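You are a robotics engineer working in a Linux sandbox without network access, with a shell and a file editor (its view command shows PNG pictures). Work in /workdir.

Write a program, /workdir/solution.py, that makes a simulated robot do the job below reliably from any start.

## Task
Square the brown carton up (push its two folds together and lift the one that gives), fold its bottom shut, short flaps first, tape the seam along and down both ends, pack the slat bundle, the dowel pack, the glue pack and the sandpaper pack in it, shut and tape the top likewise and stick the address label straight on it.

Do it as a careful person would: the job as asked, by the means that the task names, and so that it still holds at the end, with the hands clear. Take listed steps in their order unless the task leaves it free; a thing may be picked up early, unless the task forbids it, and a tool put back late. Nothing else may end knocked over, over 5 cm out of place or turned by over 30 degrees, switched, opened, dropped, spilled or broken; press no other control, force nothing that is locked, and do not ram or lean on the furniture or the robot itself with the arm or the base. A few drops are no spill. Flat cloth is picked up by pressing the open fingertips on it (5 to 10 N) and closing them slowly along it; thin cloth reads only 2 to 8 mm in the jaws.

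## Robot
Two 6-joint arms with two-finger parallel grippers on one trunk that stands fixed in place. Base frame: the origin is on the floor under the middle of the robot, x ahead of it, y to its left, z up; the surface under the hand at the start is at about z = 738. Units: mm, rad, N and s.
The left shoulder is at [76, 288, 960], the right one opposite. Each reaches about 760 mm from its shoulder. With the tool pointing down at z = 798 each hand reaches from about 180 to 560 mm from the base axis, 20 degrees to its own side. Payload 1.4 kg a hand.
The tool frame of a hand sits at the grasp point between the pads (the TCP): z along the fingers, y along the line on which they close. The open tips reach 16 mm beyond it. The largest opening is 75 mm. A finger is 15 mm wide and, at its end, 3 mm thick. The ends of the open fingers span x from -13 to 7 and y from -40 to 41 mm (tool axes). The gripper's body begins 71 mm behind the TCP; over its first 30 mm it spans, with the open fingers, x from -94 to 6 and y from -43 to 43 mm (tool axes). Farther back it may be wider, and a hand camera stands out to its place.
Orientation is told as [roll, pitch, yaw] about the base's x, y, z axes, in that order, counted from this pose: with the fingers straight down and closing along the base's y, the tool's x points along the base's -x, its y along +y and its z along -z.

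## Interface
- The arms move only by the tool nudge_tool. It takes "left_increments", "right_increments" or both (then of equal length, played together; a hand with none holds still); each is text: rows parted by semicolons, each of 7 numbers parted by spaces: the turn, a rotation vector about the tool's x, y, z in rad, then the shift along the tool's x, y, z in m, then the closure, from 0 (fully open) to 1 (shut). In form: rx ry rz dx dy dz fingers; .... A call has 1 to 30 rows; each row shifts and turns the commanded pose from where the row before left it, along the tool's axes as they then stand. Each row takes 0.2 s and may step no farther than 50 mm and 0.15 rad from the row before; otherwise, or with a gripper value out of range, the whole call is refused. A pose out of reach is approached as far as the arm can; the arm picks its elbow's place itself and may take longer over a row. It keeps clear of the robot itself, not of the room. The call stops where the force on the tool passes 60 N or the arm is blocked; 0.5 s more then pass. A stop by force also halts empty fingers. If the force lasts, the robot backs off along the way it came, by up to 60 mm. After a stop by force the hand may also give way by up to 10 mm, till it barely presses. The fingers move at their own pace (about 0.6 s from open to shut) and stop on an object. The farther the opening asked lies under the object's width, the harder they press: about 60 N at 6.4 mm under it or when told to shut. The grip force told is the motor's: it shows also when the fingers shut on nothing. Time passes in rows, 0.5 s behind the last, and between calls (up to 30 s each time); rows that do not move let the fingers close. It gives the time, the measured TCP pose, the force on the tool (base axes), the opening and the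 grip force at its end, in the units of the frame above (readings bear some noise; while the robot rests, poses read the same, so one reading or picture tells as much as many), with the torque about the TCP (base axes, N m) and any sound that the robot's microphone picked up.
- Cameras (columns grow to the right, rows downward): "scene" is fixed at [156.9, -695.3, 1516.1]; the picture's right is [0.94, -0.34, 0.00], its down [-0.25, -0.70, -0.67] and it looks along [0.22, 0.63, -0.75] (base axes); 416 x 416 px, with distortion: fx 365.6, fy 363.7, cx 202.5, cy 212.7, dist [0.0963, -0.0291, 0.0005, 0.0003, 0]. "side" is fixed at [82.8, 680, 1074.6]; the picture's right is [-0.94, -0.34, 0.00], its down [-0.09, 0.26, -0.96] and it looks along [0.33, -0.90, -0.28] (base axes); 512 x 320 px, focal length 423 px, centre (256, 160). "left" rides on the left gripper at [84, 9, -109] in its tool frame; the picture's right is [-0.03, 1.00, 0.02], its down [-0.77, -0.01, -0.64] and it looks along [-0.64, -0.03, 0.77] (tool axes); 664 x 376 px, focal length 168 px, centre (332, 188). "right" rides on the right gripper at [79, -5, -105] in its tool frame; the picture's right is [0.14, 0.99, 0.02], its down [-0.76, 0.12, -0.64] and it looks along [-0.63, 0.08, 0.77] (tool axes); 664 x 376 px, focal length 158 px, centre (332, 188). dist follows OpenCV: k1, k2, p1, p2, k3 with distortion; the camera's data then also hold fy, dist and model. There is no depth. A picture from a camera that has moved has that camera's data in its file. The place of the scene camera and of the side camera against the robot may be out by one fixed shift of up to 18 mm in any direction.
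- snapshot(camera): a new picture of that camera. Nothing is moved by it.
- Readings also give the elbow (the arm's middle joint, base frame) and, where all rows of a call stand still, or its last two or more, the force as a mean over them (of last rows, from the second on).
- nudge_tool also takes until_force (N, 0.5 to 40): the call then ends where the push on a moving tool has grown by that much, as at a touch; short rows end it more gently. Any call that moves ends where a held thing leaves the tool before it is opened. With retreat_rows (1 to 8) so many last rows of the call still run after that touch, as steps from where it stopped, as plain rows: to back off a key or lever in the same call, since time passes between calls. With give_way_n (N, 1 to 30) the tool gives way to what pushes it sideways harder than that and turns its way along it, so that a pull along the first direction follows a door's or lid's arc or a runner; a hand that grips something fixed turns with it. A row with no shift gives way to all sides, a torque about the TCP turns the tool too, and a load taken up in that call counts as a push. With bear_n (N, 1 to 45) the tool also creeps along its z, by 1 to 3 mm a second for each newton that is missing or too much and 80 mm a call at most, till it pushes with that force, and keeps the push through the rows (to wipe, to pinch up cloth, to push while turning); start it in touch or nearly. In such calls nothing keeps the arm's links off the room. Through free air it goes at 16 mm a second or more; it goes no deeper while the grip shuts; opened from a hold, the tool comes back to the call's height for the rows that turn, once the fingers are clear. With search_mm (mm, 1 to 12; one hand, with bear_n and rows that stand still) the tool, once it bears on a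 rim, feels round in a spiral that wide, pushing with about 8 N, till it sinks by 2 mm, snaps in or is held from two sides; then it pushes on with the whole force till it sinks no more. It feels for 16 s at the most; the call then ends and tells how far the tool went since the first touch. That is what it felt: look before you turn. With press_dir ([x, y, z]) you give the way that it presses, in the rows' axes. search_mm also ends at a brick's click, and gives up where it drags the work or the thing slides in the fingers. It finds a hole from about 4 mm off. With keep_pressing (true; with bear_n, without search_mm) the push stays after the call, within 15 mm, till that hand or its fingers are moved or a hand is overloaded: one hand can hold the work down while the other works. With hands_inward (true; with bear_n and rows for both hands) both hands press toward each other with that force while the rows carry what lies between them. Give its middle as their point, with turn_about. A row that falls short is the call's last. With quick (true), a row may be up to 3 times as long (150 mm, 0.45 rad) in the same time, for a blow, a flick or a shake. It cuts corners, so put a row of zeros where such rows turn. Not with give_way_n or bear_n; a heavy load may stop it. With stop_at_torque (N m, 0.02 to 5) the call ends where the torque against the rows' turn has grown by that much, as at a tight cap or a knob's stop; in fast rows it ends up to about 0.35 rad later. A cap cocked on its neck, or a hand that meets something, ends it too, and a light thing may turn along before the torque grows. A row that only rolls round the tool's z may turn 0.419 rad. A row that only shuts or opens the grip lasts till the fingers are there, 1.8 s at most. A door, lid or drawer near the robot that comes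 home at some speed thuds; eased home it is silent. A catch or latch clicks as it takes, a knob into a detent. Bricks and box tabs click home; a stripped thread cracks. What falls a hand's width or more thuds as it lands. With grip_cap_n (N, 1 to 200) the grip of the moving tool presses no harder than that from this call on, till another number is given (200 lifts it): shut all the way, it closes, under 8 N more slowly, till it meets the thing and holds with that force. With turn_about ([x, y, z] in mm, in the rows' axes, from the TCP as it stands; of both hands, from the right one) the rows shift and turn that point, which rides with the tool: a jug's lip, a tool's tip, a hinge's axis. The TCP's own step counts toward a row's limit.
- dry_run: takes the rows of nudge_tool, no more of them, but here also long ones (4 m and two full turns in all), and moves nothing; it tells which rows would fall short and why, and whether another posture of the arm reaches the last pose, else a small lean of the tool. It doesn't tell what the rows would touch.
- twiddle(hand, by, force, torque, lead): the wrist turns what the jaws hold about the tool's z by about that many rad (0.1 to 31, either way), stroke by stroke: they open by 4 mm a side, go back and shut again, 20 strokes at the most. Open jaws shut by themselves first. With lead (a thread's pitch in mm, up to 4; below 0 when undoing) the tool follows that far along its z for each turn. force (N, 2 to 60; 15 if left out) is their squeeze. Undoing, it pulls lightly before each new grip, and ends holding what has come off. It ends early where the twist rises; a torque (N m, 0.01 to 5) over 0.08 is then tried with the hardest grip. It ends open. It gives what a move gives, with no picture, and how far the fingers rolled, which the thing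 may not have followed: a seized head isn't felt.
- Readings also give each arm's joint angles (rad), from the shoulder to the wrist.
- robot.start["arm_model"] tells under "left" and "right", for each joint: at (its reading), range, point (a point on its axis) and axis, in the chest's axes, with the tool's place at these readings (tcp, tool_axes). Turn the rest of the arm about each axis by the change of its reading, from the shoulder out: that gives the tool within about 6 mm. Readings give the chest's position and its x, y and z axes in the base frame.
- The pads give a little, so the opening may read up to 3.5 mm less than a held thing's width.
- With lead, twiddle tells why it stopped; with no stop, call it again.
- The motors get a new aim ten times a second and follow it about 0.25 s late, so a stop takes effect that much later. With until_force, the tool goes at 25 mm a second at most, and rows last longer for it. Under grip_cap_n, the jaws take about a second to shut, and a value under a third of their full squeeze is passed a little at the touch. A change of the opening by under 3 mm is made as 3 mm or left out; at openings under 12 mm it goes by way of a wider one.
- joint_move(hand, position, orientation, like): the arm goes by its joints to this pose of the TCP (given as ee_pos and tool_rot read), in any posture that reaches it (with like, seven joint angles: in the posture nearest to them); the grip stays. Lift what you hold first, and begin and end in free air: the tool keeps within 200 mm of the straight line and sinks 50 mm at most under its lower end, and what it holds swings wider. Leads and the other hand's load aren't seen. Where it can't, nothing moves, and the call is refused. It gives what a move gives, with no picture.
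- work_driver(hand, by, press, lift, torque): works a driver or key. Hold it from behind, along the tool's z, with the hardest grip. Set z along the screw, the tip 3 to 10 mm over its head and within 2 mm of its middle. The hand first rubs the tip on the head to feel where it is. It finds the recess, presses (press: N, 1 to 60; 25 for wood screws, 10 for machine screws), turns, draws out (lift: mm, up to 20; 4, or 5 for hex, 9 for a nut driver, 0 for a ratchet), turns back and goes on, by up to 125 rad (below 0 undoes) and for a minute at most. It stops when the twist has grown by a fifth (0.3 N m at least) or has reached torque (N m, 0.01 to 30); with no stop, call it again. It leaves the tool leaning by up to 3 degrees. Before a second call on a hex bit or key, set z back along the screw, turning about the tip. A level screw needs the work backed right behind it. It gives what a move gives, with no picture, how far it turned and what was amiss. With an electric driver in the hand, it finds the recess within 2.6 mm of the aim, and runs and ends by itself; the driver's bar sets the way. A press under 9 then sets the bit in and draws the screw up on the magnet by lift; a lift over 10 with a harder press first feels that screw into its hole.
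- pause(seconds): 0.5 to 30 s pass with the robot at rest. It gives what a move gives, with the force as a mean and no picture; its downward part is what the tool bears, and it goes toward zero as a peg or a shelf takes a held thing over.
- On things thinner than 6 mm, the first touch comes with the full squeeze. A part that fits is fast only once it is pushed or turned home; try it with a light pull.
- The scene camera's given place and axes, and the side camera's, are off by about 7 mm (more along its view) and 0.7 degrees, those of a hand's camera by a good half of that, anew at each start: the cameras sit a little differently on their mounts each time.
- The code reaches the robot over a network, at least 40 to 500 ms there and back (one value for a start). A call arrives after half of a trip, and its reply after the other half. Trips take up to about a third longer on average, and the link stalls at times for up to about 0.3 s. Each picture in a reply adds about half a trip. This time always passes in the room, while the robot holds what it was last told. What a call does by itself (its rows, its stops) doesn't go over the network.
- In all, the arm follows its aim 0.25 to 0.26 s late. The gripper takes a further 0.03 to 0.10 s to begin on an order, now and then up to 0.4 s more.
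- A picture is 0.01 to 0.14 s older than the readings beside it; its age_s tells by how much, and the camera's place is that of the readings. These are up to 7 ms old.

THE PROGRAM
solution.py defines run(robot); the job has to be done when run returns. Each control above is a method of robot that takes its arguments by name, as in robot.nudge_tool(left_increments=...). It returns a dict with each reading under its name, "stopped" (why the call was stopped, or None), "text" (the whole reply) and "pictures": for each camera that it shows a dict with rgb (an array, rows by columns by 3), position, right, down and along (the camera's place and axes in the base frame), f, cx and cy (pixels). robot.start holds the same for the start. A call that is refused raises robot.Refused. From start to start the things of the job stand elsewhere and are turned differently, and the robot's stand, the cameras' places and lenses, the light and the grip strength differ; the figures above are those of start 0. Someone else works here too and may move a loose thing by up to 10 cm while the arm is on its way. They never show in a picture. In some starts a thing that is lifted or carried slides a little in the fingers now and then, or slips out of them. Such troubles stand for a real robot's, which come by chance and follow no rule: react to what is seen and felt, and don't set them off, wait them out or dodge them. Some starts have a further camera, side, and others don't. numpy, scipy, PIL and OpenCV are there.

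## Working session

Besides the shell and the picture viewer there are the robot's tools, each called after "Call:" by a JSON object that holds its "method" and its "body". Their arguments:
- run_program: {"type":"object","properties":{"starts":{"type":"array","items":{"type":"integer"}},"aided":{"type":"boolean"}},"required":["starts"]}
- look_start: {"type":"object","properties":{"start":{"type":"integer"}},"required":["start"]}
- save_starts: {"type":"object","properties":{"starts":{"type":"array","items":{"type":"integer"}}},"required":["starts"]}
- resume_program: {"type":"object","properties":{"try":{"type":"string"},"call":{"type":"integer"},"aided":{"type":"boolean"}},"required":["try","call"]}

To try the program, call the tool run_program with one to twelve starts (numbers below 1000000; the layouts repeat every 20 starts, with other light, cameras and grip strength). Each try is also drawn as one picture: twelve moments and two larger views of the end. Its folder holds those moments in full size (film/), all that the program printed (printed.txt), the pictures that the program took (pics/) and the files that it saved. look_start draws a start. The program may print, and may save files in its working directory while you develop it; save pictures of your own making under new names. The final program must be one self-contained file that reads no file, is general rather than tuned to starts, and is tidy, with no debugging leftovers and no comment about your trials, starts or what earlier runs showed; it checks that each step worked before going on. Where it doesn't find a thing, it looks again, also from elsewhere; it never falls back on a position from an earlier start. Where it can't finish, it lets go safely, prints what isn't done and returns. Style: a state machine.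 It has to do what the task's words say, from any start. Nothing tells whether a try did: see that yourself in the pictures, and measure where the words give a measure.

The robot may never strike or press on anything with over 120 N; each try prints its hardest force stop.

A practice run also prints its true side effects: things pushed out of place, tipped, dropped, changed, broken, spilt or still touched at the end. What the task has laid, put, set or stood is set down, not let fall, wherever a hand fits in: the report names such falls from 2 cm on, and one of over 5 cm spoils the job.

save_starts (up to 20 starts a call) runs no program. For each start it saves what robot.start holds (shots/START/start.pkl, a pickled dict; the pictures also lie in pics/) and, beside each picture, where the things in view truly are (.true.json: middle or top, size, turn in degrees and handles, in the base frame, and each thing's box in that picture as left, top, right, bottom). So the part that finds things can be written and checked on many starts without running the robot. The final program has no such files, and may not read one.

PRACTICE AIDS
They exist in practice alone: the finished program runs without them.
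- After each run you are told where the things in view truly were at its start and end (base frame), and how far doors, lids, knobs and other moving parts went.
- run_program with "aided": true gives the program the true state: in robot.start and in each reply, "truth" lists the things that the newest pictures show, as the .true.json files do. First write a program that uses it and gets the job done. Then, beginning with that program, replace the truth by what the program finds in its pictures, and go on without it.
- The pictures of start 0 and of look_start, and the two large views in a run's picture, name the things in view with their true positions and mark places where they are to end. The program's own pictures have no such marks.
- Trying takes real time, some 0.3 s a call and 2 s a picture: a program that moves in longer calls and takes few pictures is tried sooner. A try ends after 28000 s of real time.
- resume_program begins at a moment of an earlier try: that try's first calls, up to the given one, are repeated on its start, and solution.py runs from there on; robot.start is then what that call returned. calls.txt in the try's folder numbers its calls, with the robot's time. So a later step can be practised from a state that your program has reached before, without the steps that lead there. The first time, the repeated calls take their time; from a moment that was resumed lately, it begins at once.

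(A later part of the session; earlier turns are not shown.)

```bash
cd /workdir/dev; sed -n 560,1100p job.py
```

```text
        else:
            return self.tape
        return self.ready_gun

    def ease_of(self, grip, poses):
        """How well the gun can be taken with a grip and lifted, at each of these poses."""
        return rate("right", Options(shifted(poses[:, None] @ grip, vec(0, 110)[:, None] * EZ), 40), [self.scene(self.things["tape gun"])] * 2)

    def gun_spots(self, side, degrees, margin=25):
        """Free places for the gun to rest on this side, turned in steps of so many degrees."""
        gun = self.things["tape gun"]
        x, y, yaw = np.transpose(list(itertools.product(range(200, 561, 40), range(-620, -199, 40), np.radians(range(-180, 180, degrees)))))
        spots = placed(x, y, self.floor + gun.half[2], yaw + yaw_of(gun.pose)) @ SIDES[side]
        return spots[self.is_free(gun, spots, self.work_zones(), margin)]

    def spots_near_gun(self):
        """Places a short way off at which the gun has more room than now."""
        gun = self.things["tape gun"]
        steps = [turn(EZ, rad(heading)) @ (length * EX) for heading in range(0, 360, 20) for length in (60, 120)]
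        spots = np.array([placed(*(gun.pose[:3, 3] + step)[:2], self.floor + gun.half[2], yaw_of(gun.pose) + rad(turned))
                          for step in steps for turned in (0, -25, 25)]) @ SIDES[side_of(gun.pose)]
        return spots[self.is_free(gun, spots, margin=15)]

    def room_round_gun(self, poses):
        """How far the gun is from the other things at each of these poses."""
        balls = np.tile(GUN_BALLS, (poses.size // 16, 1, 1))
        balls[..., :3] = (poses[..., None, :3, :] @ np.c_[GUN_BALLS[:, :3], np.ones(len(GUN_BALLS))][..., None]).reshape(len(balls), -1, 3)
        return gap_to_boxes(balls, self.scene(self.things["tape gun"])[1:], 10.0).reshape(poses.shape[:-2])

    def grips_on_gun(self, grips, liking):
        """The best of these grips by which the gun can be taken where it is, and how much each is liked."""
        gun = self.things["tape gun"]
        options = Options(np.stack([above("right", gun.pose @ grips, 55), gun.pose @ grips], 1), self.jaws_for(gun) - 8, liking=liking)
        scores = rate("right", options, [self.scene(gun) + gun_core(gun)] * 2)
        best = np.argsort(-scores)[:np.clip((scores >= ENOUGH).sum(), 1, 40)]
        return grips[best], liking[best]

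    def shift_gun(self, goals):
        """Moves the gun close over the table to the nearest of these goals that it can get to, or else toward them."""
        gun = self.things["tape gun"]
        if not len(goals):
            raise Trouble("there is no room to turn the tape gun")
        side = side_of(gun.pose)
        grips, liking = self.grips_on_gun(*gun_grips(side, (0, -15, 15, -28, 28), GRIPS_ON_HANDLE + GRIPS_TO_DRAG))
        scenes = [self.scene(gun) + gun_core(gun)] * 2 + [self.scene(gun)] * 2
        nearest = min(goals, key=lambda goal: apart(gun.pose, goal))
        for goals, wanted in ((goals, gun.pose), (self.gun_spots(side, 30), nearest), (self.spots_near_gun(), nearest)):
            ways = np.array([[blend(gun.pose, goal, s) for s in np.linspace(0, 1, 13)] for goal in goals]).reshape(-1, 13, 4, 4)
            gaps = self.room_round_gun(ways)
            clear = (gaps > np.minimum(gaps[:, :1] - 3, 8)).all(1)
            cost = np.array([apart(wanted, goal) / 25 for goal in goals]) * (1 if wanted is gun.pose else 8)
            options = self.carry_options(gun, grips, liking - cost[:, None] + np.outer(~clear, 2 * liking - 15), goals, 55)["right"]
            if len(goals) and rate("right", options, scenes).max() >= ENOUGH:
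                break
        goal, grip = divmod(self.plan({"right": options}, scenes, "move the tape gun")["right"], len(grips))
        rise = 15 if clear[goal] else 100
        self.pick(gun, "right", grips[grip], rise)
        way = shifted(ways[goal] @ self.held["right"][1], rise * EZ)
        q, margin = joints_for("right", way)
        balls = arm_balls("right", q, 30, self.arms.carried["right"])
        if margin.min() > 0.03 and np.minimum(gap_to_self("right", balls), gap_to_boxes(balls, self.scene())).min() > 0:
            self.arms.move({"right": way}, step=15)
        else:
            self.go({"right": above("right", goals[goal] @ self.held["right"][1], 55)})
        self.put_down("right", goals[goal], min(rise, 55))

    def right_gun(self):
        """Gives the fallen gun a quarter turn toward its plate: it is set down so far tilted that it sinks the rest of the way."""
        arms, gun = self.arms, self.things["tape gun"]
        side = side_of(gun.pose)
        after, share = (3, 0.85) if side == 2 else (0, 0.6)
        (grips, liking), spots = gun_grips(side, [0]), self.gun_spots(after, 20, 35)
        goals = spots @ inverse(SIDES[after]) @ frame(23 * EZ, blend(SIDES[side], SIDES[after], share)[:3, :3])
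        first, last = np.tile(gun.pose @ grips, (len(goals), 1, 1)), (goals[:, None] @ grips).reshape(-1, 4, 4)
        options = Options(np.stack([above("right", first, 90), first, shifted(last, 70 * EZ), last, drawn_back(last)], 1), self.jaws_for(gun),
                          liking=np.add.outer([-apart(gun.pose, goal) / 60 for goal in goals], liking).ravel())
        scenes = [self.scene(gun) + gun_core(gun)] * 2 + [self.scene(gun)] * 3
        if not len(goals) or rate("right", options, scenes).max() < ENOUGH:
            spots = self.gun_spots(side, 20)
            self.shift_gun(spots[self.ease_of(grips[liking.argmax()], spots) >= 24])
            return
        goal, grip = divmod(self.plan({"right": options}, scenes, "turn the tape gun over")["right"], len(grips))
        self.pick(gun, "right", grips[grip], 90)
        last = goals[goal] @ self.held["right"][1]
        self.go({"right": shifted(last, 70 * EZ)})
        arms.move({"right": shifted(last, 10 * EZ)}, step=15)
        PEEK(self, "scene", "right")
        self.put_down("right", goals[goal], 10)
        arms.move({"right": drawn_back(last, 70)}, step=10)
        PEEK(self, "scene", "right")
        gun.pose = spots[goal]

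    def taping_scenes(self):
        return [self.around(self.things["tape gun"]) + self.carton.folded(range(4), SQUARE).boxes()] * 5

    def tape(self):
        """Runs a strip up the right end and along the seam to past its middle, while the left hand holds the flaps down."""
        arms, gun = self.arms, self.things["tape gun"]
        way = self.plan(taping_options(self.carton), self.taping_scenes(), "tape the seam")["left"]
        holding = lambda: taping_options(self.carton)["left"].poses[way, 0]
        self.pick(gun, "right", TAPING_GRIP, 110)
        grip = self.held["right"][1]
        arms.grip("left", WIDEST)
        self.go({"right": gun_poses(self.carton, [(180, -20, 45)], grip)[0], "left": shifted(holding(), 80 * EZ)})
        self.glance()
        hold, spring = holding(), 0 if self.carton.is_shut() else 6
        arms.move({"left": [shifted(hold, 65 * EZ)] + [leaning("left", hold, -force * EZ, TIP) for force in (spring, 14)]}, step=12)
        if abs(arms.tip("left")[2] - top_of(self.carton)[2, 3]) > 20:
            raise Trouble("the fingers don't hold the flaps down")
        self.carton = self.carton.folded(range(4), SQUARE)
        self.glance()
        top, roller, trim = top_of(self.carton), (inverse(grip) @ ROLLER)[:3, 3], np.zeros(3)
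        for row in UP_THE_WALL + ALONG_THE_TOP:
            pose, push = shifted(gun_poses(self.carton, [row], grip)[0], top[:3, :3] @ trim), top[:3, :3] @ (row[3], 0, row[4])
            arms.move({"right": leaning("right", pose, push, roller), "left": leaning("left", hold, push * (-0.8, -0.8, 0) - 14 * EZ, TIP)}, step=10)
            miss = apply(inverse(top) @ arms.pose("right"), roller) - (row[0], 0, row[1])
            trim = np.clip((miss[0] if row[3] and row[1] < -20 else trim[0], trim[1] - 0.6 * miss[1], miss[2] if row[4] else trim[2]),
                           (-9, -20, -9), (6, 20, 6))
            LOG("     roll", row[:2], apply(inverse(top) @ arms.pose("right"), roller), trim, apply(inverse(top), arms.tip("left")))
            if row[4] and miss[2] < -18:
                arms.move({"right": [shifted(arms.pose("right"), top[:3, :3] @ (12, 0, up)) for up in (0, 70)]}, step=10)
                break
        arms.move({"left": [hold, shifted(hold, 70 * EZ)]})
        self.go({"right": shifted(gun.pose @ grip, 110 * EZ)})
        self.put_down("right", gun.pose)
        return self.check_tape

    def check_tape(self):
        """Looks for tape from the middle of the seam to down the right end; it is redder than the card beside it."""
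        self.inspect()
        if not self.carton.is_shut():
            return self.fold_long
        top, eyes = top_of(self.carton), []
        way, aside = np.meshgrid((10, 30, 50, 70, 90, 110, 138, 158), (-10, -5, 0, 5, 10, -50, -42, 42, 50))
        seen = taped = np.zeros(way.shape[1], bool)
        while len(eyes) < 3 and not taped.all():
            self.take_view("right", apply(top, (100, 0, -15)), (230, 340), unlike=eyes, facing=top[:3, 0])
            view = self.arms.look("right")
            pixels = view.project(apply(top, np.stack([np.minimum(way, 124), aside, np.minimum(124 - way, 0)], -1)))
            redness, shown = view.colours(pixels) @ (1, 0, -1), view.shows(pixels).all(0)
            seen, taped = seen | shown, taped | shown & (np.median(redness[:5], 0) - np.median(redness[5:], 0) > 0.18)
            eyes.append(view.pose[:3, 3])
            LOG("   tape", 100 * (np.median(redness[:5], 0) - np.median(redness[5:], 0)), "unseen", (~shown).sum(), apply(inverse(top), eyes[-1]), "BARE" * int((seen & ~taped).any()))
        bare = seen & ~taped
        self.visits["strip", self.strips] += 1
        if bare.any() and self.visits["strip", self.strips] < 4:
            return self.ready_gun
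        if bare.any():
            print("Not done: a strip of tape has a gap.")
        self.strips += 1
        return {2: self.tip_over, 4: self.return_gun}.get(self.strips, self.turn_round)

    def turn_round(self):
        """Turns the shut carton, stroke by stroke, till its other end is on the right."""
        goal = self.places["work"] @ about(2, math.pi)
        if apart(self.carton.place(), goal) < 35:
            self.carton = self.last_seen = self.carton.moved(self.carton.place() @ about(2, math.pi))
            return self.ready_gun
        left = wrap(yaw_of(goal) - self.carton.yaw)
        self.slide_carton(goal @ about(2, left / math.ceil(abs(left) / rad(100) + 1e-6) - left))
        return self.turn_round

    def return_gun(self):
        gun = self.things["tape gun"]
        self.examine(gun)
        if apart(gun.pose, gun.home) < 35:
            return self.take_label
        if side_of(gun.pose):
            self.right_gun()
        else:
            self.shift_gun(shifted(gun.home @ about(2, np.radians((0, -6, 6))), vec((0, 0, 0), (-12, 0, 0))[:, None]).reshape(-1, 4, 4))
        return self.return_gun

    # ------------------------------------------------------------ turning over and packing
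    def tip_over(self):
        """Lifts the carton by its ends, off its middle, between the pads of the lower fingers, so that it swings onto its side."""
        arms, place, facing = self.arms, self.carton.place(), self.places["facing"]
        if self.carton.other_flaps:
            return self.stand_up
        if apart(place, facing) > 35 + 30 * int(self.setbacks["tip_over"]):
            self.slide_carton(facing)
            return self.tip_over
        point = lambda h, out, ahead, up: apply(place, (-SIDE[h] * (124 + out), ahead, up))
        lying = lambda: Carton(0, 0, self.floor, 0, SQUARE, other_flaps=SQUARE).moved(place @ placed(0, -12, 0))
        inward, options = {h: SIDE[h] * place[:3, 0] for h in HANDS}, {}
        for h in HANDS:
            (askew, across, _), upright = (inward[h] @ TURNS).T, TURNS[:, 2, 1]
            fitting = (np.abs(askew) < 0.4) & (np.abs(upright) > 0.68) & (np.sign(upright) * across > 0.62) & (TURNS[:, 2, 2] < 0)
            turns = TURNS[fitting]
            options[h] = Options(tips_at([point(h, *step) for step in TIPPING], turns, lower_pad(turns)), WIDEST, touching=3,
                                 liking=-30 * np.abs(np.abs(askew[fitting]) - 0.12))
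        scenes = [self.scene()] * 2 + [self.around()] * 3 + [self.around() + lying().boxes()] * 2
        turns = {h: options[h].poses[way, 0, :3, :3] for h, way in self.plan(options, scenes, "turn the carton over").items()}
        LOG("   pads", *[100 * inward[h] @ turns[h] for h in HANDS])
        poses = lambda steps, force=0.0: {h: [self.touching(h, turns[h], point(h, *step), force * inward[h], lower_pad(turns[h])) for step in steps]
                                          for h in HANDS}
        span = lambda: -sum(apply(arms.pose(h), lower_pad(turns[h])) @ inward[h] for h in HANDS)
        for hand in HANDS:
            arms.grip(hand, WIDEST)
        self.go({h: path[0] for h, path in poses(TIPPING[:1]).items()})
        self.glance()
        place = self.carton.place()
        arms.move(poses(TIPPING[:2]), step=10)
        arms.move(poses(TIPPING[1:2], 7.5), step=8)
        length, self.carton = span(), lying()
        arms.move(poses(TIPPING[2:3], 7.5), step=4)
        PEEK(self, "scene")
        arms.move(poses(TIPPING[2:3], 5), step=4, rows=3)
        PEEK(self, "scene"); LOG("   span", length, span())
        if span() < length - 10:
            raise Trouble("the carton has slipped out")
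        arms.move(poses(TIPPING[3:6], 7.5), step=5)
        arms.move(poses(TIPPING[5:]), step=8)
        self.inspect()
        return self.tip_over

    def slot_for(self, pack):
        """Two rows of two layers, the flat packs below."""
        layer, row = divmod(PACKS.index(pack.name), 2)
        below = 2 * self.things[PACKS[row]].half[2] * layer
        return self.carton.place() @ placed(0, (-32, 31)[row], 9 + below + pack.half[2])

    def pack(self):
        waiting = [self.things[name] for name in PACKS if self.things[name] not in self.packed]
        if not waiting:
            return self.fold_short
        pack = waiting[0]
        grips, liking = pack_grips(pack)
        play = min(106 - pack.half[0], 22)
        ends = np.array([placed(along, 0, abs(tilt) / 3) @ about(0, rad(tilt)) @ about(2, end)
                         for along in (0, -play, play) for tilt in range(-12, 13, 4) for end in (0, math.pi)])
        liking = liking - 25 * np.abs(ends[:, 1:2, 2])
        rise = 2 * TOP + FLAP + 20 + pack.half[0] / 4 + pack.half[2] - (self.slot_for(pack)[2, 3] - self.floor)
        options, scenes = self.carry_options(pack, grips, liking, self.slot_for(pack) @ ends, rise), [self.scene(pack)] * 4
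        hand = self.handiest(options, scenes)
        if rate(hand, options[hand], scenes).max() < ENOUGH and self.shift_pack(pack):
            return self.pack
        end, grip = divmod(self.plan({hand: options[hand]}, scenes, f"pack the {pack.name}")[hand], len(grips))
        self.pick(pack, hand, grips[grip], 55)
        over = lambda: above(hand, self.slot_for(pack) @ ends[end] @ self.held[hand][1], rise)
        self.go({hand: over()})
        self.glance()
        self.arms.move({hand: over()})
        self.put_down(hand, self.slot_for(pack) @ ends[end], rise)
        self.packed.append(pack)
        if len(waiting) == 1:
            self.inspect()
        return self.pack

    # ------------------------------------------------------------ labelling
    def plan_laying(self, carton, grips, ease=math.inf):
        """How well the label can be laid on the carton and pressed down, with the best of these grips and the best spot for that."""
        scene, plans = self.around() + carton.boxes(), []
        for spot in LABEL_SPOTS:
            over, last = top_of(carton) @ spot @ LAYING[[0, -1], None] @ grips
            scores = np.minimum(ease, rate("right", Options(np.stack([over, last, drawn_out(last)], 1), 14), [scene] * 3))
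            scores += (scores >= ENOUGH) * 9 * (1 - np.abs(grips[:, 1, 2]))
            pinning = choose(pinning_options(top_of(carton) @ spot, last[scores.argmax()]), [scene] * 5)[0]
            plans.append((scores.max() + 3 * min(pinning - 22, 0), grips[scores.argmax()], spot))
        return max(plans, key=lambda plan: plan[0])

    def see_label(self, views, near):
        """The pose of the label where it lies on the carton, or None."""
        guesses = [near @ placed(x, y, 2, rad(yaw)) for x in (0, -22, 22) for y in (0, -16, 16) for yaw in (0, -12, 12)]
        rows = [BENT_LABEL.settle((*T[:3, 3], yaw_of(T), 0, 0, 0.2), (12, 12, 3, 0.2, 0.1, 0.05, 0.3), views, (4.5, 3, 2, 1.4, 1)) for T in guesses]
        total, seen = BENT_LABEL.evidence(rows, views, 3.0)
        fit, (x, y, _, yaw, *_) = max(zip(total / (seen + 30), rows), key=lambda found: found[0])
        LOG("   label", xyy(inverse(near) @ placed(x, y, 0, yaw)), "q%.2f" % fit, TRUE_LABEL(self, near, views))
        return placed(x, y, top_of(self.carton)[2, 3], yaw) if fit > 0.28 else None

    def take_label(self):
        """Turns the carton so that the label can be laid on it, and takes the label off its feeder by the free end."""
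        arms, label = self.arms, self.things["label"]
        self.examine(label)
        taking = lambda grips: np.stack([drawn_out(label.pose @ LABEL[0] @ grips), label.pose @ LABEL[0] @ grips], -3)
        scenes = [self.scene(label) + [Solid(label.pose @ FEEDER[0], FEEDER[1])]] * 2
        ease = rate("right", Options(taking(LABEL_GRIPS), 14), scenes)
        turned = [self.carton] + [self.carton.moved(self.places["work"] @ about(2, rad(angle))) for angle in (0, -30, -55, -80, -100)]
        plans = [(*self.plan_laying(carton, LABEL_GRIPS, ease), carton) for carton in turned]
        _, grip, _, carton = max(plans, key=lambda plan: plan[0] + 4 * (plan is plans[0]))
        LOG("   label", np.array([plan[0] for plan in plans]), "fingers", 100 * grip[:3, 2])
        if carton is not self.carton:
            self.slide_carton(carton.place())
            return self.take_label
        self.plan({"right": Options(taking(grip[None]), 14)}, scenes, "take the label")
        arms.grip("right", 30)
        self.go({"right": taking(grip)[0]})
        arms.move({"right": taking(grip)}, step=10)
        arms.grip("right", 0)
        PEEK(self, "right")
        arms.move({"right": shifted(taking(grip)[1], vec(10, 125)[:, None] * EZ)}, step=8)
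        self.label_grip = grip
        return self.lay_label

    def lay_label(self):
        """Drags the hanging label flat onto a long flap, and sets it straight while it is still in the fingers."""
        arms, grip, before = self.arms, self.label_grip, self.carton
        arms.grip("right", 0)
        arms.carried["right"] = np.c_[apply(inverse(grip), HANGING_LABEL), np.full(len(HANGING_LABEL), 12)]
        self.label_spot = self.plan_laying(self.carton, grip[None])[2]
        spot = lambda: top_of(self.carton) @ self.label_spot
        self.go({"right": spot() @ LAYING[0] @ grip})
        self.inspect()
        if apart(before.place(), self.carton.place()) > NEAR:
            return self.lay_label
        arms.move({"right": spot() @ LAYING @ grip}, step=6)
        arms.carried["right"] = NO_BALLS
        for _ in range(4):
            views = self.views_of(spot()[:3, 3], ["left"], (200, 300), [arms.look("right")])
            self.see_carton(views)
            laid = self.see_label(views, spot())
            if laid is None:
                self.back_off("right")
                return self.take_label
            miss = inverse(spot()) @ laid
            if abs(yaw_of(miss)) < rad(1.5) and np.all(np.abs(miss[:2, 3]) < (14, 6)):
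                break
            arms.move({"right": [blend(laid, spot(), s) @ inverse(laid) @ arms.aimed["right"] for s in (0.5, 1)]}, step=4, rows=2)
        return self.pin_label

    def pin_label(self):
        """The left fingertips pin the label while the right hand lets go of it."""
        arms, spot, holding = self.arms, top_of(self.carton) @ self.label_spot, self.arms.aimed["right"]
        turn_left = TURNS[self.plan(pinning_options(spot, holding), [self.scene()] * 5, "pin the label")["left"]]
        dab = lambda along, up, force=0: self.touching("left", turn_left, apply(spot, (along, 0, up)), -force * EZ)
        arms.grip("left", 0)
        arms.travel("left", dab(50, 70), self.scene())
        arms.move({"left": [dab(25, 30), dab(25, 0), dab(25, 0, 6)]}, step=10)
        PEEK(self, "right")
        arms.grip("right", 12)
        arms.move({"right": drawn_out(holding)}, step=5)
        PEEK(self, "right")
        arms.move({"left": [dab(25, 0), dab(25, 30), dab(50, 70)]}, step=10)
        self.back_off("right")
        return self.press_label

    def press_label(self):
        """Presses the label down all over with the fingertips."""
        spot = top_of(self.carton) @ self.label_spot
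        steps = [(x, y, up, force) for x, y in DABS for up, force in ((15, 0), (0, 0), (0, 6), (0, 6), (0, 0), (15, 0))] + [(0, 0, 70, 0)]
        options = Options(tips_at(apply(spot, [(0, 0, 70), (42, 22, 0), (42, -22, 0), (-42, 22, 0), (-42, -22, 0)]), TURNS), liking=-10 * TURNS[:, 2, 2])
        turn_left = TURNS[self.plan({"left": options}, [self.scene()] * 5, "press the label down")["left"]]
        dabs = [self.touching("left", turn_left, apply(spot, step[:3]), -step[3] * EZ) for step in steps]
        self.arms.grip("left", 0)
        self.go({"left": dabs[-1]})
        self.arms.move({"left": dabs}, step=10, rows=2)
        return self.check_label

    def check_label(self):
        """A label that isn't on the carton may have stuck to the finger, and is laid again."""
        views = self.views_of(top_of(self.carton)[:3, 3], HANDS)
        self.see_carton(views, 30, 8)
        laid = self.see_label(views, top_of(self.carton) @ self.label_spot)
        if laid is None:
            return self.lay_label if self.visits["check_label"] < 3 else self.give_up
        self.label_stuck = True
        if abs(wrap(yaw_of(laid) - self.carton.yaw, math.pi)) > rad(5):
            print("Not done: the label isn't straight.")
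        return self.withdraw

    # ------------------------------------------------------------ when a step hasn't worked, and at the end
    def let_go(self):
        """Puts down what the hands hold and draws them back."""
        arms = self.arms
        for hand in HANDS:
            if hand in self.held and not self.holds(hand):
                thing, grip = self.held[hand]
                fallen = arms.pose(hand) @ inverse(grip)
                thing.pose = placed(*fallen[:2, 3], self.floor + thing.half[2], yaw_of(fallen))
                self.lost.append(thing)
                self.forget_load(hand)
            if hand not in self.held and arms.opening[hand] < 25 and arms.width(hand) > 1:
                arms.move({hand: arms.pose(hand)}, step=15)
                arms.grip(hand, min(arms.width(hand) + 25, WIDEST))
        for hand in HANDS:
            self.back_off(hand)
        for hand, (thing, grip) in list(self.held.items()):
            self.go({hand: shifted(thing.pose @ grip, 60 * EZ)})
            self.put_down(hand, thing.pose)

    def has_fallen_in(self, pack):
        """A pack that was lost over the carton is in it, unless it is seen beside it."""
        over_carton = lambda margin: covered(pack.pose[:3, 3], [self.footprint(self.carton, margin)])
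        return over_carton(25) and (not self.see_thing(pack, self.views_of(pack.pose[:3, 3], HANDS * 2), 250) or over_carton(0))

    def recover(self):
        """Lets go, looks how things stand now, and takes up the step that was broken off."""
        if not self.carton:
            return self.interrupted
        self.let_go()
        self.inspect()
        while self.lost:
            thing = self.lost[-1]
            if self.interrupted == self.pack and self.has_fallen_in(thing):
                self.packed.append(thing)
            else:
                self.examine(thing)
            self.lost.pop()
        if self.interrupted == self.pin_label:
            return self.press_label if self.arms.opening["right"] else self.lay_label
        return {self.tape: self.ready_gun, self.fold_short: self.stand_up, self.fold_long: self.stand_up}.get(self.interrupted, self.interrupted)

    def give_up(self):
        steps = (("squaring the carton", bool(self.carton) and abs(self.carton.shear) < rad(25)),
                 ("shutting and taping its bottom", self.strips >= 2), ("packing it", len(self.packed) == len(PACKS)),
                 ("shutting and taping its top", self.strips >= 4), ("sticking the label on", self.label_stuck))
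        print("Not done:", ", ".join(name for name, done in steps if not done) or "the last check")
        if self.carton:
            with contextlib.suppress(Trouble):
                self.let_go()
            with contextlib.suppress(Trouble):
                self.withdraw()

    def withdraw(self):
        self.go({hand: tool_pose(hand, HOME) for hand in HANDS})

    def advance(self, state):
        """Runs a state and gives the next one; None at the end."""
        name = state.__name__
        self.visits[name] += 1
        if self.visits[name] > MOST_VISITS.get(name, 20) or self.setbacks[name] >= MOST_SETBACKS:
            return self.give_up
        try:
            following = state()
        except (Trouble, ValueError, IndexError) as trouble:
            print(f"{name.replace('_', ' ')}: {trouble}")
            TROUBLE(self, name, trouble)
            self.setbacks[name] += 0.3 if isinstance(trouble, Moved) else 1
            if state != self.recover:
                self.interrupted = state
                self.mishaps += [] if isinstance(trouble, Moved) else [dict(self.arms.aimed)]
            return self.recover
        self.setbacks[name] = 0
        if state == self.interrupted:
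            self.mishaps = []
        return following


def run(robot):
    job = Job(robot)
    state = job.survey
    while state:
        state = job.advance(state)
```

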